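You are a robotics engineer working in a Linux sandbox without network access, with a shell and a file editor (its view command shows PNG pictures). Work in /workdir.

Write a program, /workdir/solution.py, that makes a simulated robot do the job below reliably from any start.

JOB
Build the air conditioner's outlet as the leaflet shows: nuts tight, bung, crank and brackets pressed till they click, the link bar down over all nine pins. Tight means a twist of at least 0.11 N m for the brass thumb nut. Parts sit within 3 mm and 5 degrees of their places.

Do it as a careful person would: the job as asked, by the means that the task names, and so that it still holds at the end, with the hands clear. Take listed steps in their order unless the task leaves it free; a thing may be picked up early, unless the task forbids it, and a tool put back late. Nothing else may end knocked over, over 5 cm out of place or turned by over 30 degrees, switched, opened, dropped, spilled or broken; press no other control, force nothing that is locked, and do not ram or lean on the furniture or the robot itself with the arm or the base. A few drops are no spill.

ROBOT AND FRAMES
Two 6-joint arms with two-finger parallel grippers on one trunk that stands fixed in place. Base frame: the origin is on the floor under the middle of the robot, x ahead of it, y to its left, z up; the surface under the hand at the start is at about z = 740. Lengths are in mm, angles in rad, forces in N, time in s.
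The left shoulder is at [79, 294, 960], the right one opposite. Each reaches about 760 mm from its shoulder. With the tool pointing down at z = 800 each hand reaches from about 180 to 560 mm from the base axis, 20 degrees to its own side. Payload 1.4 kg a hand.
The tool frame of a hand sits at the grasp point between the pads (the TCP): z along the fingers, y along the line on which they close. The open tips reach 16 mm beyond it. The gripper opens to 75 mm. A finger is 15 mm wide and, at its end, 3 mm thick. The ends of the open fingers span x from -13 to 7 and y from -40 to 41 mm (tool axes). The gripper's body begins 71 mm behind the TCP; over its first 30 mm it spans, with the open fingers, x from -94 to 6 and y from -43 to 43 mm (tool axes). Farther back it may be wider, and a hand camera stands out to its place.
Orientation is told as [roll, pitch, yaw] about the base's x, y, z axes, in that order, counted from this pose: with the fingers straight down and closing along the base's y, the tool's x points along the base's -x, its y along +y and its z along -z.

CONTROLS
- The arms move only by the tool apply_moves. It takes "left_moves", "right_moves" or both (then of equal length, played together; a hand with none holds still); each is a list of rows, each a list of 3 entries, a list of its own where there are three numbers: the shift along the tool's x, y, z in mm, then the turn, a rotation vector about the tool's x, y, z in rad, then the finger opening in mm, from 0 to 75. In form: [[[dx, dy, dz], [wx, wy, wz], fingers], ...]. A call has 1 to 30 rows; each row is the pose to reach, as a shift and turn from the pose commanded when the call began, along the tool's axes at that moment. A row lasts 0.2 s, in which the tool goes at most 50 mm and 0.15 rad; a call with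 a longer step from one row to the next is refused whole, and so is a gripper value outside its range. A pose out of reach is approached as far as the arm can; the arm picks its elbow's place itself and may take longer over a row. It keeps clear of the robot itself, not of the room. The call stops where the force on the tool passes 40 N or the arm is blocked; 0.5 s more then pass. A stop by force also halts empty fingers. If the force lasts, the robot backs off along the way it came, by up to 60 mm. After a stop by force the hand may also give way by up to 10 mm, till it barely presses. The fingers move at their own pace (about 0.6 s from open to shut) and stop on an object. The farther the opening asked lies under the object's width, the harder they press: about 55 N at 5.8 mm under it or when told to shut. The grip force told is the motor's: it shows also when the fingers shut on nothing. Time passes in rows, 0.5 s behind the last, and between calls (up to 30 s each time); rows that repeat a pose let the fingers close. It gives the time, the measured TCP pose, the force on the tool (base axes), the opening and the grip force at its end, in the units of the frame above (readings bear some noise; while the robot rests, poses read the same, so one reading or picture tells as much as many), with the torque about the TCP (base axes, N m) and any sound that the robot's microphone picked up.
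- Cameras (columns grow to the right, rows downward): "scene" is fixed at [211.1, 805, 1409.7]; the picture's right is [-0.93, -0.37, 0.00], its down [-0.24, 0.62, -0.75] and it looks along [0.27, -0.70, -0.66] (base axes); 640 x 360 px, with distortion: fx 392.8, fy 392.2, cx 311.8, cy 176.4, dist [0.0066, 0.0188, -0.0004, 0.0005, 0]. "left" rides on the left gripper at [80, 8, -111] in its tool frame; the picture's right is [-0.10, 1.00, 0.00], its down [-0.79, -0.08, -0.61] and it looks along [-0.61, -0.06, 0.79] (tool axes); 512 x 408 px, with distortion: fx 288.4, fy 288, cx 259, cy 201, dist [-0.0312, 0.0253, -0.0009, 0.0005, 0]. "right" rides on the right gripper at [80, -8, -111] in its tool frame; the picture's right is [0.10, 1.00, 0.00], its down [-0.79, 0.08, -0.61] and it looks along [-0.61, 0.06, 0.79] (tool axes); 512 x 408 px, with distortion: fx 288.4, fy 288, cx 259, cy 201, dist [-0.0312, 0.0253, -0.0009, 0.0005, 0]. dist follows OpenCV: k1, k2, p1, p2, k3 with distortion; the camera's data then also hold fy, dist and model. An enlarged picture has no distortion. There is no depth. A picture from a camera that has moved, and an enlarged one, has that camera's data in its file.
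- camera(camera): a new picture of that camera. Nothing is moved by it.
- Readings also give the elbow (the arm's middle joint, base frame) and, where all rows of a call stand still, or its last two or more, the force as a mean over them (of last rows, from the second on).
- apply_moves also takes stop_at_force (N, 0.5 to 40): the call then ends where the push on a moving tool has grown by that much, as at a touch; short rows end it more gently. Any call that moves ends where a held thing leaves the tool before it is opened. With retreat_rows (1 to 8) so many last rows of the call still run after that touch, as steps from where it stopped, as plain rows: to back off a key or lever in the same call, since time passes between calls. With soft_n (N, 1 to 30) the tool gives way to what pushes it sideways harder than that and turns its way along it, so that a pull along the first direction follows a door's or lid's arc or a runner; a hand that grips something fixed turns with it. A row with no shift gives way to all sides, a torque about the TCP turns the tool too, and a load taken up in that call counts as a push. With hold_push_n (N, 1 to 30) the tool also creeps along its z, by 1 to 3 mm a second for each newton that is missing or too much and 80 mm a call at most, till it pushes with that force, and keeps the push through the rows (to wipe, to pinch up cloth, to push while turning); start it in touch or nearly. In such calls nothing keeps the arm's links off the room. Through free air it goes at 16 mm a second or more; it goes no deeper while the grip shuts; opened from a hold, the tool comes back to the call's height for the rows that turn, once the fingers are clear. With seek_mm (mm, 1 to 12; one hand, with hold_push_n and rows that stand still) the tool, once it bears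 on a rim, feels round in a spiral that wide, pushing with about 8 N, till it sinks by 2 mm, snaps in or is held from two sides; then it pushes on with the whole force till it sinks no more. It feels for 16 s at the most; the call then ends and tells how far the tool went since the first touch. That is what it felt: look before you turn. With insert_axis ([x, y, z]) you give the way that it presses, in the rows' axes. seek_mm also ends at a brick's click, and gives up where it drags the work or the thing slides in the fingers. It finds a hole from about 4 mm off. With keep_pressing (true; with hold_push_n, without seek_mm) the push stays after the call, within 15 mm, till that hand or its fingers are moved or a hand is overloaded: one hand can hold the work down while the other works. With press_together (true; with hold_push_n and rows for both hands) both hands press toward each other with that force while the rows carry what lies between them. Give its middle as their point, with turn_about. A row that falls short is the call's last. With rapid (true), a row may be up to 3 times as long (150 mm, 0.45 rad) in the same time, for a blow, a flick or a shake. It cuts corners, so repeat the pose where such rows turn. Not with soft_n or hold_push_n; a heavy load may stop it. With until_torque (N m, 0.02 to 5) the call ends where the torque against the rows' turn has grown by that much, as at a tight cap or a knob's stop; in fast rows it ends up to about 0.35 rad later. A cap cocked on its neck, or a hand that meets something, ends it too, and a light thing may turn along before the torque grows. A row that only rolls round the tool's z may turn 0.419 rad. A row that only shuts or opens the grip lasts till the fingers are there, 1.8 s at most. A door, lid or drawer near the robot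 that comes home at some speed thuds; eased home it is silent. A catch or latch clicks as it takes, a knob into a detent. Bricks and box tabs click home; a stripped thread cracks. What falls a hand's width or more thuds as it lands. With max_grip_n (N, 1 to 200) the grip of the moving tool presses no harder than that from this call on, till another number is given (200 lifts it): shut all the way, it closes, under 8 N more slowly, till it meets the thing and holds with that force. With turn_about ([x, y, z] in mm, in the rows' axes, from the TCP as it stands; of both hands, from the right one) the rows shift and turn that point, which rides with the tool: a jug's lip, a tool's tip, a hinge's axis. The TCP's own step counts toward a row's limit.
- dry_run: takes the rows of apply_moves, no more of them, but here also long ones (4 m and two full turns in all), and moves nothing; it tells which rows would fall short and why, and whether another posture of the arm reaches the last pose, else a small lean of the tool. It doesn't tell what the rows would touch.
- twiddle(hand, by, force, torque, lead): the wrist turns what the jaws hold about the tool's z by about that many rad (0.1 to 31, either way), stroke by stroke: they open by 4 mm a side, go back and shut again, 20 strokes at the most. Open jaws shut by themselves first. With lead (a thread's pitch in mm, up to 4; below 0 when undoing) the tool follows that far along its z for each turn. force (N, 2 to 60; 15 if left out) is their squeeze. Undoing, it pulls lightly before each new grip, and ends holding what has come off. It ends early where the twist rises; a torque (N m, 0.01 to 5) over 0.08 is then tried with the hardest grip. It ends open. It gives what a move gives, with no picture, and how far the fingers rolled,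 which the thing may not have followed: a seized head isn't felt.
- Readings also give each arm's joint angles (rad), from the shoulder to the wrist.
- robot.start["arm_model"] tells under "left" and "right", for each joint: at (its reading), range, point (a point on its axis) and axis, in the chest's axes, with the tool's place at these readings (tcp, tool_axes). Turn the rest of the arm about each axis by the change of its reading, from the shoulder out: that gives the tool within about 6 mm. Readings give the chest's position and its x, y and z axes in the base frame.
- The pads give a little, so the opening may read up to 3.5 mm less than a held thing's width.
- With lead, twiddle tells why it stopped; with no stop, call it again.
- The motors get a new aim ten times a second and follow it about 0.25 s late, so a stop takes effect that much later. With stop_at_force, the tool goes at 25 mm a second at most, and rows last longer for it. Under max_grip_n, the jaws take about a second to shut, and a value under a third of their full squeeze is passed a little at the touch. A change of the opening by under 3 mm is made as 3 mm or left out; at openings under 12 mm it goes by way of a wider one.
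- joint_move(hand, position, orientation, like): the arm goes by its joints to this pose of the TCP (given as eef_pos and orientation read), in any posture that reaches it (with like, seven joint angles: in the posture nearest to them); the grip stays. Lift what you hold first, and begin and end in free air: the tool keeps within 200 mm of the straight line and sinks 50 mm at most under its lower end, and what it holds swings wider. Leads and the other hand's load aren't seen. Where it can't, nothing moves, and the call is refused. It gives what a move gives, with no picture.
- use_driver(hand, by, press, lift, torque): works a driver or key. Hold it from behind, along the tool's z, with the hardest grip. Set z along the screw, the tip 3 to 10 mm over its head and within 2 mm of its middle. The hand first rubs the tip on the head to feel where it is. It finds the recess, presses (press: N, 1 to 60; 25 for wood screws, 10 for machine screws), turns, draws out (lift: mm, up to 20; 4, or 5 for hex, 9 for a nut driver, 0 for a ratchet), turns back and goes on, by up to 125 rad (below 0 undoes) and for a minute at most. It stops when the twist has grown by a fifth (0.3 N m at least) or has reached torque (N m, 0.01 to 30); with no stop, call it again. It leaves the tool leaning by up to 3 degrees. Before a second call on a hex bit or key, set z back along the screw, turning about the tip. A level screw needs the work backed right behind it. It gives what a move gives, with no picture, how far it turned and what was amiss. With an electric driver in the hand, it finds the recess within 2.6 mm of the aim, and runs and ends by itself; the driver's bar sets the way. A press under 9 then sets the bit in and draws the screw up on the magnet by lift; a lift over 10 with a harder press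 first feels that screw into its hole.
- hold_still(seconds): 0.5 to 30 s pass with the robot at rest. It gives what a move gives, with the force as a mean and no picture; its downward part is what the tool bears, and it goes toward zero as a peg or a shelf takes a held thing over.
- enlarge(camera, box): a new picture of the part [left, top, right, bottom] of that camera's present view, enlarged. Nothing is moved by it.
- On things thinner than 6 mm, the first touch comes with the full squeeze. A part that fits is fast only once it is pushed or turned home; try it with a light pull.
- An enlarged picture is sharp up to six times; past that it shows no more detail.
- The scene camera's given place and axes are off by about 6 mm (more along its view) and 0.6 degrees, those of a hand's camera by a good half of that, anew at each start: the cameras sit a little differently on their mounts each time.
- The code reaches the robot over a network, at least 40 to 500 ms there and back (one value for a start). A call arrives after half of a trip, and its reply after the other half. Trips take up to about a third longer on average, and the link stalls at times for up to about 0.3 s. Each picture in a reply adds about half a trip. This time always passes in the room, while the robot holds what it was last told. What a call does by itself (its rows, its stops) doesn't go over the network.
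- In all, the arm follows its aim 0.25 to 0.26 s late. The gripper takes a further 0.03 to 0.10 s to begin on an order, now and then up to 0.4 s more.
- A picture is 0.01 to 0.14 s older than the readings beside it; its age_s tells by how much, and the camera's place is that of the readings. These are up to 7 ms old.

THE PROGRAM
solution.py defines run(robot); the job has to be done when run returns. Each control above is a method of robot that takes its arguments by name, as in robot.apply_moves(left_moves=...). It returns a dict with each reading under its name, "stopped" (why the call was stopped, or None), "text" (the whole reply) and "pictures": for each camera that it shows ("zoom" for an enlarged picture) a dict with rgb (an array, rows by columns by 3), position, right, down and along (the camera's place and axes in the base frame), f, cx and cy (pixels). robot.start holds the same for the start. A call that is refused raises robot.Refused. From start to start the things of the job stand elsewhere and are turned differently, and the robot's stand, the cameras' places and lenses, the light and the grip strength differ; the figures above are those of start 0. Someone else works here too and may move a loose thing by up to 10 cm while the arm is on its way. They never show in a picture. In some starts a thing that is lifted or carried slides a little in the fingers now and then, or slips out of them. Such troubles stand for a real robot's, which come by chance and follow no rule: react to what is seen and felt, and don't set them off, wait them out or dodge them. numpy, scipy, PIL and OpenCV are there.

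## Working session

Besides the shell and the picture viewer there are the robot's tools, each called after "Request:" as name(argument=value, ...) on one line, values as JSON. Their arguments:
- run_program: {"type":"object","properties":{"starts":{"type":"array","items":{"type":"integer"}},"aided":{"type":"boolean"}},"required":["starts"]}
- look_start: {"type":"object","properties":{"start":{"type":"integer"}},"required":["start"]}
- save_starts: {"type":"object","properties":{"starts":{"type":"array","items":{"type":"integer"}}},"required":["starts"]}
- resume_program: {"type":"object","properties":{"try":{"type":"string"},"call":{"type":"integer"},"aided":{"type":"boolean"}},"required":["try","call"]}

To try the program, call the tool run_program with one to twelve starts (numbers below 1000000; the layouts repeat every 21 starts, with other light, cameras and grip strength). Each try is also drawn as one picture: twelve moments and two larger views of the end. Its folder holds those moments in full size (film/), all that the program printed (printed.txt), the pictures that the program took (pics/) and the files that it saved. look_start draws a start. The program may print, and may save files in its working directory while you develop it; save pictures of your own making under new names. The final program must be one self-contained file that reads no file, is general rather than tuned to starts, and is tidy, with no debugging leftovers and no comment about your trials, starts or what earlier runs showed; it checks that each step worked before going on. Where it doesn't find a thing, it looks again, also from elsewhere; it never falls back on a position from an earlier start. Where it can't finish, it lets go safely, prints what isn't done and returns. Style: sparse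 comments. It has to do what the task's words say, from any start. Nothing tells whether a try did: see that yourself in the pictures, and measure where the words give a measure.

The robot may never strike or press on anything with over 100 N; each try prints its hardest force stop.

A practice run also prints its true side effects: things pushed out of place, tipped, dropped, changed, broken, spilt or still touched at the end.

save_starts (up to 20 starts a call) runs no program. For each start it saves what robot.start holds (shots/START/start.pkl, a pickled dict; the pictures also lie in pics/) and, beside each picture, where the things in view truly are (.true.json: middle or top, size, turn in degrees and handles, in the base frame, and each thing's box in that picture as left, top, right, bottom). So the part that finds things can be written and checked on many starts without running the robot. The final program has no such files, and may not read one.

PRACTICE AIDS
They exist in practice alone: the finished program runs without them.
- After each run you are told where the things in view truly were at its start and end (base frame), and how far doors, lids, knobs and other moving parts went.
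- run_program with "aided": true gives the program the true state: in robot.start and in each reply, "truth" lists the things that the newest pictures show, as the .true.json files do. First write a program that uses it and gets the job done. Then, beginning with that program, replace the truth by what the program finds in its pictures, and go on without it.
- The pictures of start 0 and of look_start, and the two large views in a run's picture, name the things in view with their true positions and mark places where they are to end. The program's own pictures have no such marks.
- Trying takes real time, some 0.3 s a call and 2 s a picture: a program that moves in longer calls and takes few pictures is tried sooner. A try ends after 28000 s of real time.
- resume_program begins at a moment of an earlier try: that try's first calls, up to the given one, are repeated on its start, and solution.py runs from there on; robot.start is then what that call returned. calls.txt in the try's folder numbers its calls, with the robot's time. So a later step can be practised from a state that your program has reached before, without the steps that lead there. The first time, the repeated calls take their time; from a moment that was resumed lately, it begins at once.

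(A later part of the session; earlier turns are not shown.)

Request:
run_program(starts=[75,76,77,78,79,80,81,82,83,86,87,89])

```text
start 75: the program ran to its end; ended at 2709 s after 1324 calls; force stops 0; side effects: none; picture: runs/032_start75/film.png
truly, at the start (base frame, mm): air outlet base middle [539.0, 119.0, 759.0], turned -89.0 degrees; vane middle [231.0, 141.0, 774.0], turned -157.0 degrees; vane middle [357.0, 412.0, 778.0], turned -90.0 degrees; vane middle [600.0, 372.0, 774.0], turned 168.0 degrees; vane middle [454.0, 471.0, 774.0], turned 49.0 degrees; vane middle [283.0, 513.0, 774.0], turned -111.0 degrees; vane middle [641.0, 441.0, 774.0], turned -17.0 degrees; vane middle [695.0, 420.0, 774.0], turned 156.0 degrees; swing motor middle [686.0, -253.0, 755.0], turned -77.0 degrees; link bar middle [324.0, 102.0, 763.0], turned -94.0 degrees; louvre middle [397.0, 97.0, 763.0], turned -94.0 degrees; drain bung middle [592.0, -278.0, 749.0], turned 50.0 degrees; brass thumb nut middle [542.0, -150.0, 762.0], turned 3.0 degrees; brass thumb nut middle [350.0, -304.0, 747.0], turned -1.0 degrees; louvre bracket middle [248.0, -280.0, 746.0], turned -1.0 degrees; louvre bracket middle [225.0, -122.0, 746.0], turned 3.0 degrees
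truly, at the end (base frame, mm): air outlet base middle [502.0, 113.0, 759.0], turned -94.0 degrees; vane middle [520.0, 217.0, 778.0], turned -94.0 degrees; vane middle [525.0, 297.0, 778.0], turned -94.0 degrees; vane middle [517.0, 177.0, 778.0], turned -94.0 degrees; vane middle [513.0, 97.0, 778.0], turned -94.0 degrees; vane middle [507.0, 18.0, 778.0], turned -94.0 degrees; vane middle [522.0, 257.0, 778.0], turned -94.0 degrees; vane middle [510.0, 58.0, 778.0], turned -94.0 degrees; vane middle [515.0, 137.0, 778.0], turned -94.0 degrees; swing motor middle [505.0, -46.0, 759.0], turned -94.0 degrees; link bar middle [534.0, 125.0, 805.0], turned -94.0 degrees; louvre middle [464.0, 116.0, 771.0], turned 86.0 degrees; drain bung middle [545.0, 130.0, 754.0], turned 179.0 degrees; brass thumb nut middle [507.0, -20.0, 770.0], turned 144.0 degrees; brass thumb nut middle [504.0, -72.0, 770.0], turned -121.0 degrees; louvre bracket middle [451.0, -79.0, 762.0], turned 86.0 degrees
again: the vane does not get to its place as it is held
again: the link bar does not go in
again: the bracket is not where it seemed to be

start 76: the program ran to its end; ended at 2914 s after 1404 calls; force stops 0; side effects: none; picture: runs/032_start76/film.png
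truly, at the start (base frame, mm): air outlet base middle [504.0, -15.0, 759.0], turned -90.0 degrees; vane middle [316.0, 434.0, 774.0], turned -170.0 degrees; vane middle [261.0, 322.0, 774.0], turned -18.0 degrees; vane middle [407.0, 312.0, 778.0], turned -90.0 degrees; vane middle [261.0, 211.0, 774.0], turned 102.0 degrees; vane middle [697.0, 333.0, 774.0], turned -127.0 degrees; vane middle [506.0, 399.0, 774.0], turned 108.0 degrees; vane middle [361.0, 405.0, 774.0], turned 159.0 degrees; vane middle [631.0, 76.0, 774.0], turned -6.0 degrees; swing motor middle [716.0, -298.0, 755.0], turned 60.0 degrees; link bar middle [313.0, 20.0, 763.0], turned -90.0 degrees; louvre middle [386.0, 20.0, 763.0], turned -90.0 degrees; drain bung middle [636.0, -237.0, 749.0], turned -63.0 degrees; brass thumb nut middle [541.0, -386.0, 747.0], turned 122.0 degrees; brass thumb nut middle [273.0, -307.0, 747.0], turned -42.0 degrees; louvre bracket middle [257.0, -165.0, 746.0], turned 132.0 degrees
truly, at the end (base frame, mm): air outlet base middle [551.0, -14.0, 759.0], turned -105.0 degrees; vane middle [609.0, 162.0, 777.0], turned -105.0 degrees; vane middle [588.0, 84.0, 777.0], turned -105.0 degrees; vane middle [578.0, 46.0, 777.0], turned -105.0 degrees; vane middle [537.0, -109.0, 777.0], turned -105.0 degrees; vane middle [599.0, 123.0, 777.0], turned -105.0 degrees; vane middle [548.0, -70.0, 777.0], turned -105.0 degrees; vane middle [558.0, -31.0, 777.0], turned -105.0 degrees; vane middle [675.0, 84.0, 747.0], turned -113.0 degrees; drain bung middle [596.0, -5.0, 754.0], turned -93.0 degrees; louvre bracket middle [318.0, -407.0, 746.0], turned -119.0 degrees; regulator knob middle [308.0, 542.0, 757.0], turned -90.0 degrees; fuse cap middle [350.0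, 542.0, 759.0], turned -90.0 degrees; fuse block middle [346.0, 542.0, 745.0], turned -90.0 degrees; light switch middle [365.0, 647.0, 757.0], turned -90.0 degrees; back shell middle [479.0, -612.0, 748.0], turned -93.0 degrees
again: the vane is not where it seemed to be
again: the vane is not where it seemed to be
again: the vane is not where it seemed to be
again: the vane is not where it seemed to be
again: no grip reaches the vane and its place
again: the vane is not where it seemed to be
again: the vane is not where it seemed to be
again: the vane is not where it seemed to be
again: the vane is not where it seemed to be
again: no vane is to be seen
again: the vane is not where it seemed to be
again: no vane is to be seen
again: no grip reaches the vane and its place
again: the vane is not where it seemed to be
again: no vane is to be seen
stopped: the vane could not be fitted
not done: vane
not done: link bar
not done: bracket
not done: bracket
not done: louvre

start 77: the program ran to its end; ended at 2453 s after 1186 calls; force stops 0; side effects: none; picture: runs/032_start77/film.png
truly, at the start (base frame, mm): air outlet base middle [526.0, 100.0, 759.0], turned -90.0 degrees; vane middle [262.0, 274.0, 774.0], turned 24.0 degrees; vane middle [259.0, 179.0, 774.0], turned 37.0 degrees; vane middle [300.0, 399.0, 774.0], turned 178.0 degrees; vane middle [379.0, 468.0, 774.0], turned 72.0 degrees; vane middle [532.0, 545.0, 774.0], turned 22.0 degrees; vane middle [522.0, 358.0, 778.0], turned -88.0 degrees; vane middle [619.0, 522.0, 774.0], turned -59.0 degrees; vane middle [602.0, 361.0, 778.0], turned -88.0 degrees; swing motor middle [554.0, -187.0, 759.0], turned -91.0 degrees; link bar middle [316.0, 100.0, 763.0], turned -90.0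 degrees; louvre middle [389.0, 100.0, 763.0], turned -90.0 degrees; drain bung middle [389.0, -281.0, 749.0], turned 122.0 degrees; brass thumb nut middle [584.0, -279.0, 747.0], turned 157.0 degrees; brass thumb nut middle [472.0, -283.0, 747.0], turned 138.0 degrees; louvre bracket middle [626.0, 71.0, 746.0], turned 40.0 degrees
truly, at the end (base frame, mm): air outlet base middle [531.0, 96.0, 759.0], turned -98.0 degrees; vane middle [534.0, 40.0, 778.0], turned -98.0 degrees; vane middle [529.0, 0.0, 778.0], turned -98.0 degrees; vane middle [562.0, 238.0, 778.0], turned -98.0 degrees; vane middle [546.0, 119.0, 778.0], turned -96.0 degrees; vane middle [540.0, 79.0, 778.0], turned -98.0 degrees; vane middle [551.0, 159.0, 778.0], turned -98.0 degrees; vane middle [567.0, 278.0, 777.0], turned -98.0 degrees; vane middle [556.0, 198.0, 778.0], turned -98.0 degrees; swing motor middle [522.0, -62.0, 759.0], turned -98.0 degrees; link bar middle [563.0, 105.0, 805.0], turned -98.0 degrees; louvre middle [492.0, 102.0, 771.0], turned 82.0 degrees; drain bung middle [575.0, 110.0, 754.0], turned -142.0 degrees; brass thumb nut middle [525.0, -37.0, 770.0], turned 148.0 degrees; brass thumb nut middle [518.0, -88.0, 770.0], turned 149.0 degrees; louvre bracket middle [519.0, 294.0, 762.0], turned 82.0 degrees

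start 78: the program ran to its end; ended at 2362 s after 1277 calls; force stops 0; side effects: none; picture: runs/032_start78/film.png
truly, at the start (base frame, mm): air outlet base middle [576.0, 100.0, 759.0], turned -90.0 degrees; vane middle [458.0, 514.0, 774.0], turned 17.0 degrees; vane middle [345.0, 365.0, 778.0], turned -93.0 degrees; vane middle [672.0, 251.0, 774.0], turned 15.0 degrees; vane middle [425.0, 362.0, 778.0], turned -93.0 degrees; vane middle [676.0, 411.0, 774.0], turned 2.0 degrees; vane middle [375.0, 565.0, 774.0], turned -132.0 degrees; vane middle [614.0, 520.0, 774.0], turned 118.0 degrees; vane middle [381.0, 496.0, 774.0], turned -44.0 degrees; swing motor middle [341.0, -299.0, 755.0], turned 81.0 degrees; link bar middle [382.0, 103.0, 763.0], turned -93.0 degrees; louvre middle [455.0, 99.0, 763.0], turned -93.0 degrees; drain bung middle [506.0, -292.0, 749.0], turned 153.0 degrees; brass thumb nut middle [418.0, -296.0, 747.0], turned -29.0 degrees; brass thumb nut middle [710.0, -224.0, 747.0], turned 157.0 degrees; louvre bracket middle [349.0, -118.0, 746.0], turned 36.0 degrees
truly, at the end (base frame, mm): air outlet base middle [539.0, 100.0, 759.0], turned -91.0 degrees; vane middle [553.0, 285.0, 777.0], turned -91.0 degrees; vane middle [552.0, 245.0, 778.0], turned -91.0 degrees; vane middle [551.0, 165.0, 777.0], turned -91.0 degrees; vane middle [552.0, 205.0, 778.0], turned -91.0 degrees; vane middle [551.0, 85.0, 777.0], turned -90.0 degrees; vane middle [550.0, 45.0, 778.0], turned -90.0 degrees; vane middle [551.0, 125.0, 778.0], turned -91.0 degrees; vane middle [550.0, 5.0, 778.0], turned -91.0 degrees; swing motor middle [551.0, -58.0, 759.0], turned -91.0 degrees; link bar middle [570.0, 113.0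, 805.0], turned -91.0 degrees; louvre middle [500.0, 100.0, 771.0], turned -91.0 degrees; drain bung middle [581.0, 120.0, 754.0], turned -90.0 degrees; brass thumb nut middle [551.0, -32.0, 770.0], turned -50.0 degrees; brass thumb nut middle [550.0, -84.0, 770.0], turned 122.0 degrees; louvre bracket middle [502.0, 295.0, 762.0], turned -91.0 degrees
again: the nut does not lie as it did
again: the nut is not where it seemed to be

start 79: the program ran to its end; ended at 2337 s after 1036 calls; force stops 0; side effects: none; picture: runs/032_start79/film.png
truly, at the start (base frame, mm): air outlet base middle [516.0, 69.0, 759.0], turned -90.0 degrees; vane middle [252.0, 58.0, 774.0], turned 6.0 degrees; vane middle [319.0, 480.0, 774.0], turned 120.0 degrees; vane middle [407.0, 362.0, 778.0], turned -90.0 degrees; vane middle [382.0, 451.0, 774.0], turned 173.0 degrees; vane middle [472.0, 469.0, 774.0], turned -154.0 degrees; vane middle [487.0, 318.0, 778.0], turned -90.0 degrees; vane middle [660.0, 398.0, 774.0], turned -12.0 degrees; vane middle [667.0, 463.0, 774.0], turned 45.0 degrees; swing motor middle [365.0, -329.0, 755.0], turned -71.0 degrees; link bar middle [317.0, 70.0, 763.0], turned -90.0 degrees; louvre middle [390.0, 69.0, 763.0], turned -90.0 degrees; drain bung middle [444.0, -169.0, 749.0], turned -124.0 degrees; brass thumb nut middle [653.0, -284.0, 747.0], turned -17.0 degrees; brass thumb nut middle [484.0, -215.0, 762.0], turned -157.0 degrees; louvre bracket middle [718.0, -298.0, 746.0], turned 138.0 degrees
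truly, at the end (base frame, mm): air outlet base middle [513.0, 73.0, 759.0], turned -90.0 degrees; vane middle [524.0, -23.0, 778.0], turned -90.0 degrees; vane middle [524.0, 17.0, 778.0], turned -90.0 degrees; vane middle [526.0, 178.0, 778.0], turned -91.0 degrees; vane middle [527.0, 258.0, 778.0], turned -91.0 degrees; vane middle [526.0, 218.0, 778.0], turned -91.0 degrees; vane middle [525.0, 138.0, 778.0], turned -91.0 degrees; vane middle [525.0, 57.0, 778.0], turned -89.0 degrees; vane middle [525.0, 98.0, 778.0], turned -92.0 degrees; swing motor middle [525.0, -85.0, 759.0], turned -90.0 degrees; link bar middle [544.0, 85.0, 805.0], turned -91.0 degrees; louvre middle [474.0, 71.0, 771.0], turned -90.0 degrees; drain bung middle [556.0, 92.0, 754.0], turned -91.0 degrees; brass thumb nut middle [525.0, -111.0, 770.0], turned -94.0 degrees; brass thumb nut middle [525.0, -59.0, 770.0], turned -25.0 degrees; louvre bracket middle [473.0, -122.0, 762.0], turned -91.0 degrees

start 80: the program ran to its end; ended at 2411 s after 1249 calls; force stops 0; side effects: none; picture: runs/032_start80/film.png
truly, at the start (base frame, mm): air outlet base middle [576.0, 100.0, 759.0], turned -90.0 degrees; vane middle [312.0, 403.0, 774.0], turned 171.0 degrees; vane middle [509.0, 514.0, 774.0], turned -29.0 degrees; vane middle [318.0, 238.0, 774.0], turned 172.0 degrees; vane middle [466.0, 353.0, 778.0], turned -92.0 degrees; vane middle [409.0, 519.0, 774.0], turned 155.0 degrees; vane middle [669.0, 508.0, 774.0], turned -91.0 degrees; vane middle [739.0, 417.0, 774.0], turned -126.0 degrees; vane middle [326.0, 470.0, 774.0], turned 38.0 degrees; swing motor middle [489.0, -269.0, 755.0], turned -154.0 degrees; link bar middle [376.0, 95.0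, 763.0], turned -88.0 degrees; louvre middle [449.0, 98.0, 763.0], turned -88.0 degrees; drain bung middle [694.0, -271.0, 749.0], turned -155.0 degrees; brass thumb nut middle [424.0, -236.0, 762.0], turned -87.0 degrees; louvre bracket middle [327.0, -152.0, 746.0], turned -21.0 degrees; louvre bracket middle [473.0, -119.0, 746.0], turned 30.0 degrees
truly, at the end (base frame, mm): air outlet base middle [556.0, 94.0, 759.0], turned -91.0 degrees; vane middle [566.0, 79.0, 778.0], turned -92.0 degrees; vane middle [570.0, 238.0, 777.0], turned -92.0 degrees; vane middle [569.0, 199.0, 778.0], turned -92.0 degrees; vane middle [568.0, 159.0, 778.0], turned -92.0 degrees; vane middle [565.0, 38.0, 778.0], turned -92.0 degrees; vane middle [568.0, 119.0, 778.0], turned -92.0 degrees; vane middle [571.0, 279.0, 777.0], turned -92.0 degrees; swing motor middle [565.0, -65.0, 759.0], turned -91.0 degrees; link bar middle [587.0, 106.0, 805.0], turned -91.0 degrees; louvre middle [517.0, 97.0, 771.0], turned 89.0 degrees; drain bung middle [598.0, 113.0, 754.0], turned -52.0 degrees; louvre bracket middle [512.0, -100.0, 762.0], turned -91.0 degrees; crank middle [573.0, -65.0, 788.0], turned -91.0 degrees; regulator knob middle [358.0, 642.0, 757.0], turned -90.0 degrees; fuse cap middle [400.0, 642.0, 759.0], turned -90.0 degrees

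start 81: the program ran to its end; ended at 2117 s after 1005 calls; force stops 0; side effects: none; picture: runs/032_start81/film.png
truly, at the start (base frame, mm): air outlet base middle [476.0, 100.0, 759.0], turned -90.0 degrees; vane middle [298.0, 408.0, 778.0], turned -94.0 degrees; vane middle [294.0, 364.0, 778.0], turned -94.0 degrees; vane middle [667.0, 516.0, 774.0], turned 65.0 degrees; vane middle [228.0, 292.0, 774.0], turned 8.0 degrees; vane middle [574.0, 245.0, 774.0], turned -37.0 degrees; vane middle [227.0, 442.0, 774.0], turned -28.0 degrees; vane middle [430.0, 502.0, 774.0], turned 33.0 degrees; vane middle [342.0, 500.0, 774.0], turned -140.0 degrees; swing motor middle [373.0, -288.0, 755.0], turned 178.0 degrees; link bar middle [266.0, 100.0, 763.0], turned -90.0 degrees; louvre middle [339.0, 100.0, 763.0], turned -90.0 degrees; drain bung middle [215.0, 78.0, 749.0], turned 73.0 degrees; brass thumb nut middle [314.0, -286.0, 747.0], turned 133.0 degrees; brass thumb nut middle [386.0, -67.0, 747.0], turned 125.0 degrees; louvre bracket middle [488.0, -278.0, 746.0], turned 178.0 degrees
truly, at the end (base frame, mm): air outlet base middle [474.0, 102.0, 759.0], turned -92.0 degrees; vane middle [489.0, 247.0, 778.0], turned -93.0 degrees; vane middle [488.0, 207.0, 778.0], turned -93.0 degrees; vane middle [486.0, 127.0, 778.0], turned -92.0 degrees; vane middle [485.0, 87.0, 778.0], turned -92.0 degrees; vane middle [487.0, 167.0, 778.0], turned -93.0 degrees; vane middle [484.0, 47.0, 778.0], turned -93.0 degrees; vane middle [490.0, 287.0, 778.0], turned -92.0 degrees; vane middle [483.0, 7.0, 778.0], turned -92.0 degrees; swing motor middle [483.0, -56.0, 759.0], turned -91.0 degrees; link bar middle [505.0, 114.0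, 805.0], turned -92.0 degrees; louvre middle [435.0, 103.0, 771.0], turned -92.0 degrees; drain bung middle [517.0, 121.0, 754.0], turned -18.0 degrees; brass thumb nut middle [482.0, -82.0, 770.0], turned 51.0 degrees; brass thumb nut middle [484.0, -30.0, 770.0], turned 34.0 degrees; louvre bracket middle [430.0, -92.0, 762.0], turned 89.0 degrees

start 82: the program ran to its end; ended at 2314 s after 1194 calls; force stops 0; side effects: none; picture: runs/032_start82/film.png
truly, at the start (base frame, mm): air outlet base middle [521.0, 31.0, 759.0], turned -87.0 degrees; vane middle [305.0, 504.0, 774.0], turned 51.0 degrees; vane middle [481.0, 459.0, 774.0], turned -105.0 degrees; vane middle [394.0, 342.0, 778.0], turned -89.0 degrees; vane middle [395.0, 298.0, 778.0], turned -89.0 degrees; vane middle [600.0, 466.0, 774.0], turned 132.0 degrees; vane middle [259.0, 219.0, 774.0], turned 44.0 degrees; vane middle [642.0, 229.0, 774.0], turned -160.0 degrees; vane middle [408.0, 417.0, 774.0], turned 100.0 degrees; swing motor middle [398.0, -364.0, 755.0], turned -118.0 degrees; link bar middle [316.0, 25.0, 763.0], turned -89.0 degrees; louvre middle [389.0, 26.0, 763.0], turned -89.0 degrees; drain bung middle [497.0, -248.0, 752.0], turned -90.0 degrees; brass thumb nut middle [569.0, -325.0, 747.0], turned 112.0 degrees; brass thumb nut middle [265.0, -325.0, 747.0], turned -165.0 degrees; louvre bracket middle [648.0, -13.0, 746.0], turned 82.0 degrees
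truly, at the end (base frame, mm): air outlet base middle [518.0, 30.0, 759.0], turned -88.0 degrees; vane middle [531.0, -25.0, 778.0], turned -89.0 degrees; vane middle [523.0, 215.0, 778.0], turned -89.0 degrees; vane middle [525.0, 175.0, 778.0], turned -89.0 degrees; vane middle [526.0, 135.0, 778.0], turned -89.0 degrees; vane middle [528.0, 55.0, 778.0], turned -89.0 degrees; vane middle [532.0, -65.0, 778.0], turned -89.0 degrees; vane middle [527.0, 95.0, 778.0], turned -89.0 degrees; vane middle [530.0, 15.0, 778.0], turned -86.0 degrees; swing motor middle [536.0, -128.0, 759.0], turned -88.0 degrees; link bar middle [548.0, 44.0, 805.0], turned -88.0 degrees; louvre middle [479.0, 26.0, 771.0], turned -88.0 degrees; drain bung middle [559.0, 51.0, 754.0], turned -49.0 degrees; brass thumb nut middle [535.0, -102.0, 770.0], turned 119.0 degrees; brass thumb nut middle [536.0, -154.0, 770.0], turned -143.0 degrees; louvre bracket middle [473.0, 224.0, 762.0], turned 92.0 degrees
again: the bung has turned in the fingers
again: the nut does not lie as it did
again: the nut is not where it seemed to be

start 83: the program ran to its end; ended at 2327 s after 1184 calls; force stops 0; side effects: none; picture: runs/032_start83/film.png
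truly, at the start (base frame, mm): air outlet base middle [526.0, 100.0, 759.0], turned -90.0 degrees; vane middle [417.0, 486.0, 774.0], turned 76.0 degrees; vane middle [313.0, 513.0, 774.0], turned -88.0 degrees; vane middle [485.0, 330.0, 774.0], turned 91.0 degrees; vane middle [407.0, 368.0, 778.0], turned -90.0 degrees; vane middle [680.0, 425.0, 774.0], turned -12.0 degrees; vane middle [626.0, 492.0, 774.0], turned -90.0 degrees; vane middle [301.0, 323.0, 774.0], turned -96.0 degrees; vane middle [618.0, 293.0, 774.0], turned -4.0 degrees; swing motor middle [470.0, -309.0, 755.0], turned 85.0 degrees; link bar middle [325.0, 113.0, 763.0], turned -93.0 degrees; louvre middle [398.0, 109.0, 763.0], turned -93.0 degrees; drain bung middle [611.0, -217.0, 748.0], turned 74.0 degrees; brass thumb nut middle [371.0, -237.0, 747.0], turned -33.0 degrees; brass thumb nut middle [320.0, -110.0, 747.0], turned -37.0 degrees; louvre bracket middle [628.0, -13.0, 746.0], turned 50.0 degrees
truly, at the end (base frame, mm): air outlet base middle [522.0, 101.0, 759.0], turned -92.0 degrees; vane middle [533.0, 86.0, 777.0], turned -92.0 degrees; vane middle [539.0, 285.0, 778.0], turned -92.0 degrees; vane middle [531.0, 46.0, 777.0], turned -92.0 degrees; vane middle [537.0, 206.0, 777.0], turned -92.0 degrees; vane middle [534.0, 126.0, 777.0], turned -91.0 degrees; vane middle [531.0, 6.0, 777.0], turned -92.0 degrees; vane middle [538.0, 246.0, 777.0], turned -92.0 degrees; vane middle [535.0, 165.0, 778.0], turned -92.0 degrees; swing motor middle [530.0, -58.0, 759.0], turned -92.0 degrees; link bar middle [553.0, 114.0, 805.0], turned -92.0 degrees; louvre middle [483.0, 101.0, 771.0], turned -92.0 degrees; drain bung middle [565.0, 120.0, 754.0], turned -152.0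 degrees; brass thumb nut middle [529.0, -83.0, 770.0], turned -38.0 degrees; brass thumb nut middle [531.0, -31.0, 770.0], turned 141.0 degrees; louvre bracket middle [489.0, 297.0, 762.0], turned -92.0 degrees

start 86: the program ran to its end; ended at 2297 s after 1316 calls; force stops 1, the hardest at 40 N; side effects: none; picture: runs/032_start86/film.png
truly, at the start (base frame, mm): air outlet base middle [692.0, 9.0, 759.0], turned -88.0 degrees; vane middle [386.0, 426.0, 774.0], turned 165.0 degrees; vane middle [524.0, 424.0, 774.0], turned -178.0 degrees; vane middle [507.0, 312.0, 778.0], turned -90.0 degrees; vane middle [376.0, 169.0, 774.0], turned -1.0 degrees; vane middle [588.0, 458.0, 774.0], turned -145.0 degrees; vane middle [587.0, 268.0, 778.0], turned -90.0 degrees; vane middle [736.0, 374.0, 774.0], turned -29.0 degrees; vane middle [600.0, 390.0, 774.0], turned -94.0 degrees; swing motor middle [372.0, -322.0, 755.0], turned -103.0 degrees; link bar middle [446.0, 32.0, 763.0], turned -99.0 degrees; louvre middle [518.0, 20.0, 763.0], turned -99.0 degrees; drain bung middle [370.0, -388.0, 749.0], turned 72.0 degrees; brass thumb nut middle [711.0, -373.0, 747.0], turned -154.0 degrees; brass thumb nut middle [427.0, -233.0, 747.0], turned 8.0 degrees; louvre bracket middle [753.0, -268.0, 746.0], turned 0.0 degrees
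truly, at the end (base frame, mm): air outlet base middle [610.0, 11.0, 759.0], turned -96.0 degrees; vane middle [624.0, 35.0, 778.0], turned -96.0 degrees; vane middle [615.0, -45.0, 778.0], turned -96.0 degrees; vane middle [633.0, 114.0, 778.0], turned -95.0 degrees; vane middle [642.0, 193.0, 778.0], turned -97.0 degrees; vane middle [619.0, -5.0, 778.0], turned -97.0 degrees; vane middle [628.0, 74.0, 778.0], turned -96.0 degrees; vane middle [610.0, -84.0, 778.0], turned -97.0 degrees; vane middle [637.0, 154.0, 778.0], turned -100.0 degrees; swing motor middle [606.0, -147.0, 759.0], turned -96.0 degrees; link bar middle [642.0, 21.0, 805.0], turned -96.0 degrees; louvre middle [571.0, 16.0, 771.0], turned -96.0 degrees; drain bung middle [654.0, 26.0, 754.0], turned 37.0 degrees; brass thumb nut middle [602.0, -173.0, 770.0], turned 150.0 degrees; brass thumb nut middle [608.0, -122.0, 770.0], turned -105.0 degrees; louvre bracket middle [593.0, 209.0, 762.0], turned -97.0 degrees
again: the crank is not where it seemed to be
again: the bracket does not lie as it did

start 87: the program ran to its end; ended at 2486 s after 1282 calls; force stops 0; side effects: none; picture: runs/032_start87/film.png
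truly, at the start (base frame, mm): air outlet base middle [575.0, -40.0, 759.0], turned -94.0 degrees; vane middle [292.0, 194.0, 774.0], turned -140.0 degrees; vane middle [313.0, 90.0, 774.0], turned 6.0 degrees; vane middle [755.0, 256.0, 774.0], turned -5.0 degrees; vane middle [706.0, 58.0, 774.0], turned 5.0 degrees; vane middle [377.0, 409.0, 774.0], turned 122.0 degrees; vane middle [442.0, 355.0, 774.0], turned 31.0 degrees; vane middle [706.0, 130.0, 774.0], turned 138.0 degrees; vane middle [510.0, 352.0, 774.0], turned -61.0 degrees; swing motor middle [704.0, -170.0, 755.0], turned -70.0 degrees; link bar middle [366.0, -50.0, 763.0], turned -90.0 degrees; louvre middle [439.0, -50.0, 763.0], turned -90.0 degrees; drain bung middle [356.0, -435.0, 749.0], turned 20.0 degrees; brass thumb nut middle [329.0, -150.0, 747.0], turned -83.0 degrees; brass thumb nut middle [507.0, -401.0, 749.0], turned 1.0 degrees; louvre bracket middle [782.0, -372.0, 746.0], turned -141.0 degrees
truly, at the end (base frame, mm): air outlet base middle [544.0, -40.0, 759.0], turned -95.0 degrees; vane middle [572.0, 143.0, 777.0], turned -95.0 degrees; vane middle [565.0, 64.0, 777.0], turned -96.0 degrees; vane middle [568.0, 104.0, 777.0], turned -96.0 degrees; swing motor middle [542.0, -199.0, 759.0], turned -95.0 degrees; link bar middle [575.0, -30.0, 805.0], turned -95.0 degrees; louvre middle [506.0, -34.0, 771.0], turned -95.0 degrees; brass thumb nut middle [541.0, -225.0, 770.0], turned 8.0 degrees; louvre bracket middle [522.0, 157.0, 762.0], turned -95.0 degrees; louvre bracket middle [488.0, -231.0, 762.0], turned 85.0 degrees; crank middle [550.0, -200.0, 788.0], turned -95.0 degrees; regulator knob middle [358.0, 492.0, 757.0], turned -90.0 degrees; fuse cap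 middle [400.0, 492.0, 759.0], turned -90.0 degrees; fuse block middle [396.0, 492.0, 745.0], turned -90.0 degrees; light switch middle [415.0, 597.0, 757.0], turned -90.0 degrees; parts block middle [511.0, -339.0, 753.0], turned -90.0 degrees
again: the nut is not where it seemed to be

start 89: the program ran to its end; ended at 2217 s after 1114 calls; force stops 0; side effects: none; picture: runs/032_start89/film.png
truly, at the start (base frame, mm): air outlet base middle [501.0, 59.0, 759.0], turned -96.0 degrees; vane middle [309.0, 457.0, 774.0], turned -47.0 degrees; vane middle [201.0, 201.0, 774.0], turned 0.0 degrees; vane middle [251.0, 260.0, 774.0], turned -79.0 degrees; vane middle [586.0, 436.0, 774.0], turned -81.0 degrees; vane middle [222.0, 460.0, 774.0], turned -19.0 degrees; vane middle [441.0, 462.0, 774.0], turned 143.0 degrees; vane middle [517.0, 362.0, 778.0], turned -90.0 degrees; vane middle [517.0, 318.0, 778.0], turned -90.0 degrees; swing motor middle [296.0, -328.0, 755.0], turned 31.0 degrees; link bar middle [252.0, 29.0, 763.0], turned -88.0 degrees; louvre middle [325.0, 32.0, 763.0], turned -88.0 degrees; drain bung middle [205.0, -94.0, 749.0], turned 86.0 degrees; brass thumb nut middle [588.0, -261.0, 747.0], turned -126.0 degrees; brass thumb nut middle [434.0, -314.0, 747.0], turned 134.0 degrees; louvre bracket middle [379.0, -170.0, 746.0], turned 110.0 degrees
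truly, at the end (base frame, mm): air outlet base middle [514.0, 61.0, 759.0], turned -99.0 degrees; vane middle [554.0, 241.0, 778.0], turned -99.0 degrees; vane middle [529.0, 84.0, 778.0], turned -99.0 degrees; vane middle [510.0, -35.0, 778.0], turned -99.0 degrees; vane middle [548.0, 202.0, 778.0], turned -99.0 degrees; vane middle [522.0, 44.0, 778.0], turned -99.0 degrees; vane middle [516.0, 5.0, 778.0], turned -99.0 degrees; vane middle [542.0, 163.0, 778.0], turned -99.0 degrees; vane middle [535.0, 123.0, 778.0], turned -99.0 degrees; swing motor middle [502.0, -97.0, 759.0], turned -99.0 degrees; link bar middle [546.0, 69.0, 805.0], turned -99.0 degrees; louvre middle [475.0, 67.0, 771.0], turned -99.0 degrees; drain bung middle [558.0, 74.0, 754.0], turned 167.0 degrees; brass thumb nut middle [497.0, -123.0, 770.0], turned 176.0 degrees; brass thumb nut middle [505.0, -72.0, 770.0], turned -126.0 degrees; louvre bracket middle [506.0, 259.0, 762.0], turned 80.0 degrees
again: the nut does not lie as it did
again: the nut is not where it seemed to be
again: the arm was stopped
again: the arm was stopped
again: the arm was stopped
again: the arm was stopped
again: the arm was stopped
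```

```bash
cd /workdir; cat lg.sh; grep -n 'FIT\|PRINT\|pull\|forget\|search' runs/032_start76/out.txt | sed -n '1,140p' | cut -c1-170
```

```text
#!/bin/bash
# lg.sh run from_pattern nlines [exclude]
awk -v p="$2" 'f||$0~p{f=1;print}' /workdir/runs/$1/out.txt | grep -v "trim${4:+\\|$4}" | head -n $3 | sed 's/; the commanded.*//; s/(the readings.*//; s/  */ /g' | cut -c1-170
54:  85 c51 FIT bung [-20.   42.    5.6] cpu53
99: 167 c90 FITTED bung base [504.4 -20.8 739.5] y-89 t0
100: 167 c90 FIT motor [158.   13.    3.9] cpu63
159: 250 c144 FITTED motor base [506.8 -21.3 739.5] y-89 t0
160: 250 c144 FIT nut [132.   13.   23.3] cpu76
282: 563 c280 FITTED nut base [516.9 -18.3 739.5] y-92 t0
283: 563 c280 FIT nut [184.   13.   23.3] cpu87
415: 895 c430 FITTED nut base [553.5 -19.9 740. ] y-105 t0
416: 895 c430 FIT crank [158.   13.   25.6] cpu107
491: 988 c496 FITTED crank base [557.2 -20.2 740. ] y-105 t0
492: 988 c496 FIT vane [-65.  13.   5.] cpu118
509:1032 c514   forget vane [633.5  73.7 740. ] y-7 t1
510:1032 c514 PRINT again: the vane is not where it seemed to be
511:1032 c514  search vane
555:1084 c548 FITTED vane base [550.9 -19.6 739.7] y-105 t0
556:1084 c548 FIT vane [-105.   13.    5.] cpu148
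557:1084 c548  search vane
596:1137 c582 FITTED vane base [551.4 -18.5 739.7] y-105 t0
597:1137 c582 FIT vane [-145.   13.    5.] cpu158
598:1137 c582  search vane
637:1186 c613 FITTED vane base [552.7 -19.  739.6] y-105 t0
638:1186 c613 FIT vane [-185.   13.    5.] cpu171
639:1186 c613  search vane
658:1232 c633   forget vane [648.2  64.7 749.6] y-124 t85
659:1232 c633 PRINT again: the vane is not where it seemed to be
660:1232 c633  search vane
682:1305 c660   forget vane [672.7  46.  749.1] y176 t86
683:1305 c660 PRINT again: the vane is not where it seemed to be
684:1305 c660  search vane
730:1386 c702 FITTED vane base [553.7 -18.7 739.6] y-105 t0
731:1386 c702 FIT vane [95. 13.  5.] cpu238
732:1386 c702  search vane
806:1533 c773 FITTED vane base [552.5 -18.6 739.6] y-105 t0
807:1533 c773 FIT vane [55. 13.  5.] cpu272
808:1533 c773  search vane
881:1663 c841 FITTED vane base [550.6 -19.7 739.5] y-105 t0
882:1663 c841 FIT vane [15. 13.  5.] cpu306
883:1663 c841  search vane
903:1731 c864   forget vane [644.6  64.3 750.9] y-113 t86
904:1731 c864 PRINT again: the vane is not where it seemed to be
905:1731 c864  search vane
927:1783 c884  pull vane 0 None
928:1783 c884 PRINT again: no grip reaches the vane and its place
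945:1813 c898   forget vane [647.9  64.4 747.6] y-12 t86
946:1813 c898 PRINT again: the vane is not where it seemed to be
947:1813 c898  search vane
1019:1940 c967 FITTED vane base [551.1 -20.  739.5] y-105 t0
1020:1940 c967 FIT vane [-25.  13.   5.] cpu405
1021:1940 c967  search vane
1045:2004 c995   forget vane [590.3  89.2 760.7] y162 t83
1046:2004 c995 PRINT again: the vane is not where it seemed to be
1047:2004 c995  search vane
1104:2123 c1050   forget vane [ 231.3 -418.9  739.7] y79 t0
1105:2123 c1050   forget vane [ 231.3 -418.9  739.7] y79 t0
1106:2123 c1050 PRINT again: the vane is not where it seemed to be
1107:2123 c1050  search vane
1165:2248 c1106   forget vane [233.5 201.1 740.1] y175 t0
1166:2248 c1106   forget vane [233.5 201.1 740.1] y175 t0
1167:2248 c1106 PRINT again: the vane is not where it seemed to be
1168:2248 c1106  search vane
1220:2355 c1162 PRINT again: no vane is to be seen
1221:2355 c1162  search vane
1275:2494 c1223   forget vane [ 232.9 -202.2  740. ] y176 t0
1276:2494 c1223   forget vane [ 232.9 -202.2  740. ] y176 t0
1277:2494 c1223 PRINT again: the vane is not where it seemed to be
1278:2494 c1223  search vane
1332:2605 c1277 PRINT again: no vane is to be seen
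1333:2605 c1277  search vane
1396:2745 c1336  pull vane 0 None
1397:2745 c1336 PRINT again: no grip reaches the vane and its place
1414:2787 c1352   forget vane [656.8 103.  751.2] y4 t80
1415:2787 c1352 PRINT again: the vane is not where it seemed to be
1416:2787 c1352  search vane
1468:2900 c1403 PRINT again: no vane is to be seen
1469:2900 c1403 PRINT stopped: the vane could not be fitted
1470:2900 c1403 PRINT not done: vane
1471:2900 c1403 PRINT not done: link bar
1472:2900 c1403 PRINT not done: bracket
1473:2900 c1403 PRINT not done: bracket
1474:2900 c1403 PRINT not done: louvre
```

View /workdir/runs/032_start76/film.png

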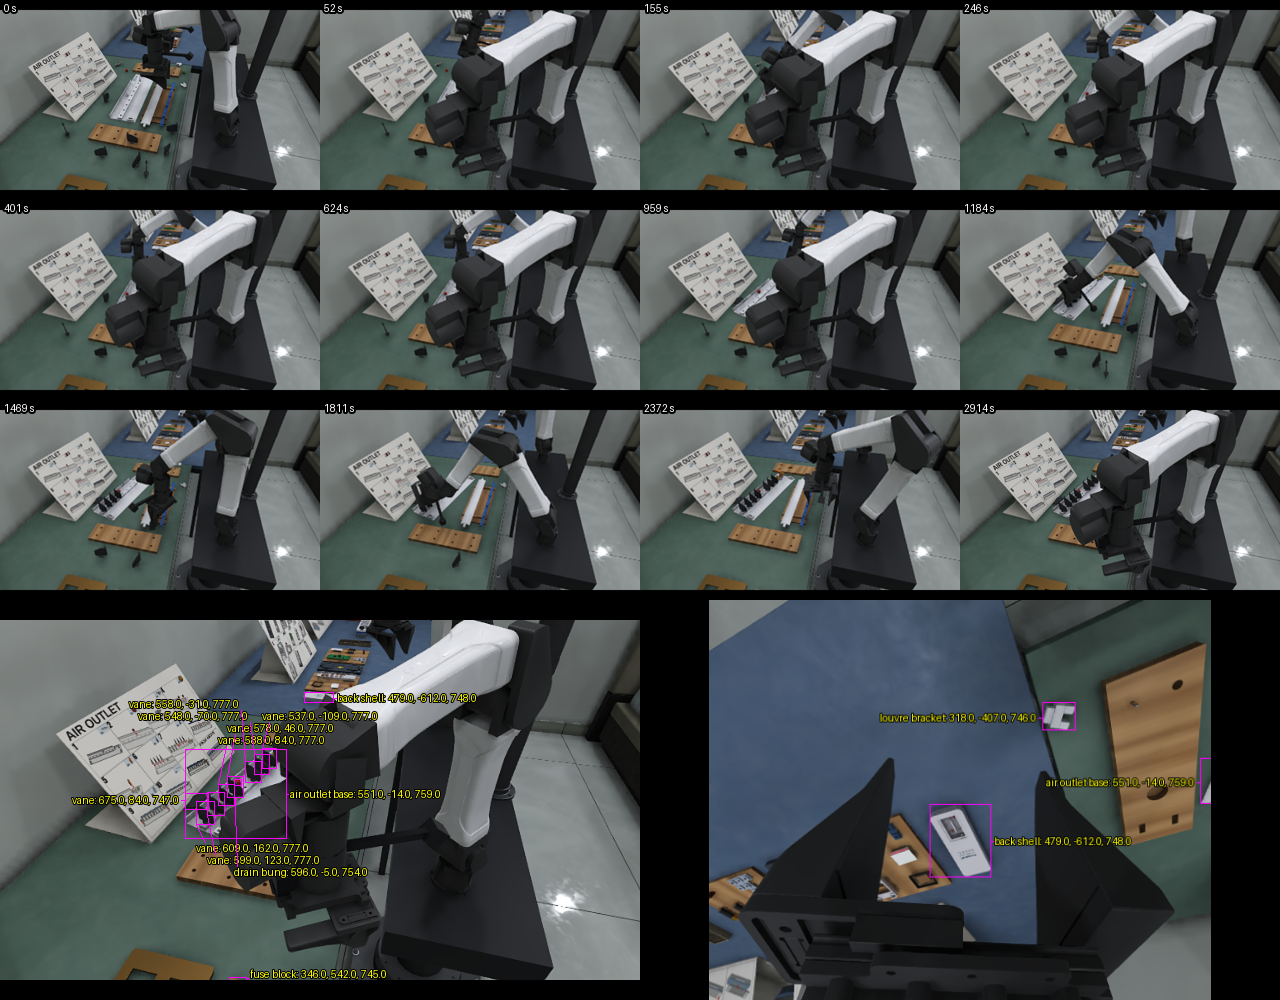

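```bash
cd /workdir; sed -n '160,415p' runs/032_start76/out.txt | grep 'stroke\|turn\|measure\|FIT\|!' | sed 's/; the commanded.*//; s/(the readings.*//; s/  */ /g' | cut -c1-190
```

```text
 250 c144 FIT nut [132. 13. 23.3] cpu76
 293 c172 measure nut [132. 13. 29.3] [ 0.3 0.4 -90. ] ray [-4.3 -0.1 9. ] base [508.9 -20.4] -89.5
 293 c172 stroke ('right', 10, array([0. , 0. , 8.5]), np.float64(107.5), np.float64(-72.5))
 301 c176 measure nut [132.3 13.1 29.2] [ 0.3 -0.3 -0. ] ray [5.6 1.7 8.1] base [509.3 -19.7] -89.3
 305 c179 measure nut [132.2 13.1 29. ] [ 0.3 -0.5 0. ] ray [6.3 2. 7.5] base [508.3 -20.2] -89.4
 321 c184 turn {'until_torque': 0.09} True 26 F [2.4 0.1 1.1] M [-0.07, -0.01, 0.06] w 18.5 17.1 yaw-72
 329 c189 measure nut [132.1 13.1 28.8] [ 0.2 -0.6 0. ] ray [6.3 1.9 7.5] base [508.6 -21. ] -89.5
 340 c191 turn {'until_torque': 0.09} True 26 F [-10.2 -3.9 -0.6] M [0.06, -0.1, 0.05] w 17.8 17.3 yaw-72
 348 c196 measure nut [132. 13.1 28.3] [ 0.5 -0.6 0. ] ray [6.3 2. 7.5] base [508.2 -20.2] -89.4
 361 c199 turn {'until_torque': 0.09} True 26 F [-3.6 -1.3 0. ] M [0.04, 0.03, 0.03] w 18.2 16.8 yaw-72
 369 c204 measure nut [132. 13.1 27.8] [ 0.4 -0.6 -0. ] ray [6.3 1.9 7.5] base [508.3 -20.1] -89.5
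 380 c206 turn {'until_torque': 0.09} True 26 F [-2.5 -1.2 -0.8] M [-0.11, -0.04, 0.05] w 18.2 16.3 yaw-72
 389 c211 measure nut [132.1 13.2 27.5] [ 0.3 -0.5 -0. ] ray [6.3 1.9 7.5] base [508.3 -19.7] -89.3
 400 c213 turn {'until_torque': 0.09} True 26 F [ 8.6 3.2 -0.7] M [0.04, 0.23, 0.07] w 18.2 17.1 yaw-72
 408 c218 measure nut [132. 13.2 27.2] [ 0.4 -0.5 -0. ] ray [6.3 1.9 7.5] base [507.5 -20. ] -89.5
 417 c220 turn {'until_torque': 0.09} True 26 F [3.8 1.4 0. ] M [0.08, -0.05, 0.08] w 18.2 16.9 yaw-72
 426 c225 measure nut [131.9 13.1 26.5] [ 0.3 -0.4 -0. ] ray [6.3 1.9 7.5] base [507.4 -19.9] -89.6
 438 c227 turn {'until_torque': 0.09} True 26 F [-3.3 -1.5 0.3] M [0.03, -0.15, 0.06] w 18.2 17.3 yaw-72
 446 c232 measure nut [131.9 13.2 26.3] [ 0.2 -0.4 -0. ] ray [6.3 1.8 7.5] base [507.7 -19.6] -89.4
 461 c236 turn {'until_torque': 0.09} True 26 F [2.6 0.7 0.6] M [0.02, -0.15, 0.08] w 18.2 16.6 yaw-72
 469 c241 measure nut [132. 13.1 25.7] [ 0.1 -0.6 -0. ] ray [6.3 1.9 7.5] base [507.6 -19.8] -89.5
 478 c244 turn {'until_torque': 0.09} True 26 F [4.2 3. 0.4] M [-0.05, 0.03, 0.08] w 18.2 16.8 yaw-72
 487 c249 measure nut [131.9 13.1 25.4] [ 0.1 -0.5 -0. ] ray [6.3 1.8 7.5] base [509. -20.] -89.3
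 502 c253 turn {'until_torque': 0.09} True 26 F [7.3 2.4 1.3] M [0.03, 0.15, 0.03] w 18.2 16.7 yaw-72
 510 c258 measure nut [132. 13.1 24.9] [ 0.2 -0.5 -0. ] ray [6.3 1.9 7.5] base [508.9 -19.2] -89.2
 522 c260 turn {'until_torque': 0.09} True 26 F [5.6 2. 0.5] M [-0.07, 0.02, 0.04] w 18.2 16.2 yaw-72
 531 c265 measure nut [132. 13.1 24.5] [ 0.1 -0.6 -0. ] ray [6.3 1.9 7.5] base [509.5 -19.4] -89.3
 542 c267 turn {'until_torque': 0.09} True 26 F [-3. -1.2 0.6] M [0.03, -0.1, 0.03] w 18.2 16.4 yaw-72
 551 c272 measure nut [132. 13.2 24.2] [ 0.2 -0.6 -0. ] ray [6.3 1.9 7.5] base [509.2 -19.7] -89.2
 554 c274 ! r F [-2.6 -1.1 -0.2] M [-0.01, 0.06, -0.07] z782.9 w 18.2 stopped in row 3 (right hand): the torque grew by the amount asked
 554 c274 turn {'until_torque': 0.09} False 26 F [-2.6 -1.1 -0.2] M [-0.01, 0.06, -0.07] w 18.2 16.6 yaw93
 560 c277 turn {'until_torque': 0.18} True 9 F [-0.7 -0.4 1.9] M [0.0, 0.06, 0.15] w 17.5 55.4 yaw84
 563 c280 FITTED nut base [516.9 -18.3 739.5] y-92 t0
 563 c280 FIT nut [184. 13. 23.3] cpu87
 599 c307 measure nut [183.9 13.1 29. ] [0.1 0.6 0. ] ray [-4.4 0.2 9. ] base [515.5 -20.8] -91.9
 599 c307 stroke ('right', 10, array([0. , 0. , 8.5]), np.float64(97.5), np.float64(-82.5))
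 608 c311 measure nut [184.2 13.2 29. ] [ 0.1 -0.4 0. ] ray [5.8 1. 8.1] base [515.2 -19.8] -91.8
 611 c314 measure nut [184.2 13.3 29. ] [ 0.2 -0.5 0. ] ray [6.4 1.1 7.6] base [515. -20.3] -91.8
 624 c317 turn {'until_torque': 0.09} True 26 F [4.2 0.6 2. ] M [-0.04, -0.02, 0.04] w 18.9 17.2 yaw-82
 632 c322 measure nut [184.2 13.3 28.6] [ 0.1 -0.5 -0. ] ray [6.5 1.1 7.5] base [514.6 -19.7] -91.8
 649 c328 turn {'until_torque': 0.09} True 26 F [-9.2 -1.3 0.2] M [-0.05, -0.1, 0.1] w 18.9 17.1 yaw-82
 658 c333 measure nut [184.1 13.3 28.1] [ 0.1 -0.5 -0. ] ray [6.5 1.1 7.5] base [514.8 -20.6] -91.9
 669 c335 turn {'until_torque': 0.09} True 26 F [-8.7 -2.9 -0.5] M [0.05, -0.07, 0.0] w 18.5 16.8 yaw-82
 677 c340 measure nut [184.1 13.2 27.7] [ 0.1 -0.7 -0. ] ray [6.5 1.1 7.5] base [514.4 -20.5] -91.9
 686 c342 turn {'until_torque': 0.09} True 26 F [6.8 1.5 0.9] M [0.01, -0.07, 0.07] w 18.5 16.2 yaw-82
 695 c347 measure nut [184.2 13.3 27.3] [-0.1 -0.7 -0. ] ray [6.5 1.2 7.5] base [513.6 -19.7] -92.0
 707 c350 turn {'until_torque': 0.09} True 26 F [-8.2 -2.3 -2.2] M [-0.05, -0.02, 0.08] w 18.5 16.7 yaw-82
 715 c355 measure nut [184.2 13.2 26.9] [-0.1 -0.6 -0. ] ray [6.5 1.1 7.5] base [513.7 -20. ] -92.2
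 725 c357 turn {'until_torque': 0.09} True 26 F [ 2.2 0.8 -1.1] M [0.01, 0.01, 0.03] w 18.2 16.2 yaw-82
 734 c362 measure nut [184.1 13.3 26.4] [ 0.2 -0.7 -0. ] ray [6.5 1.1 7.5] base [513.8 -19.9] -92.3
 744 c364 turn {'until_torque': 0.09} True 26 F [-3.6 -0.9 0.1] M [0.06, 0.08, 0.07] w 18.2 17.1 yaw-82
 752 c369 measure nut [184.1 13.4 26.1] [ 0.4 -0.5 0. ] ray [6.5 1. 7.5] base [513.8 -19.3] -92.0
 767 c373 turn {'until_torque': 0.09} True 26 F [-0.9 0. 1.3] M [-0.01, 0.04, 0.02] w 18.2 16.4 yaw-82
 775 c378 measure nut [184.1 13.4 25.7] [ 0.3 -0.6 0. ] ray [6.5 1.1 7.5] base [514.4 -19.6] -92.0
 788 c381 turn {'until_torque': 0.09} True 26 F [ 7.2 2.4 -0.1] M [0.0, 0.02, 0.08] w 18.2 16.6 yaw-82
 796 c386 measure nut [184. 13.3 25.3] [ 0.3 -0.6 0. ] ray [6.5 1. 7.5] base [514.7 -19.1] -91.9
 811 c390 turn {'until_torque': 0.09} True 26 F [8.9 1.7 0.6] M [-0.08, 0.1, 0.02] w 18.2 16.5 yaw-82
 819 c395 measure nut [184.1 13.3 24.9] [ 0.4 -0.6 0. ] ray [6.5 1.1 7.5] base [514.7 -19.4] -92.0
 831 c397 turn {'until_torque': 0.09} True 26 F [9.1 3.2 0. ] M [0.08, -0.02, 0.08] w 18.2 16.7 yaw-82
 840 c402 measure nut [184.2 13.4 24.5] [ 0.3 -0.7 0. ] ray [6.4 1.1 7.6] base [514.6 -19.2] -91.9
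 850 c404 ! r F [-0.3 0.6 -0.5] M [-0.02, -0.02, -0.07] z782.5 w 18.2 stopped in row 25 (right hand): the torque grew by the amount asked
 850 c404 turn {'until_torque': 0.09} False 26 F [-0.3 0.6 -0.5] M [-0.02, -0.02, -0.07] w 18.2 16.3 yaw-70
 855 c407 turn {'until_torque': 0.18} True 9 F [ 2.1 -0.1 1.1] M [0.1, -0.04, 0.19] w 17.5 54.8 yaw-79
 866 c414 measure nut [183.9 13.1 23.8] [-0.1 -0.5 0. ] ray [5.7 1.1 8.1] base [514.6 -18.6] -92.2
 869 c417 measure nut [184.1 13.3 24.1] [ 0.3 -0.6 0. ] ray [6.5 1.2 7.5] base [514.2 -18.4] -92.1
 884 c424 turn {'until_torque': 0.18} True 12 F [0.5 1.4 0.1] M [-0.08, -0.1, 0.23] w 17.8 55.7 yaw83
 895 c430 FITTED nut base [553.5 -19.9 740. ] y-105 t0
```

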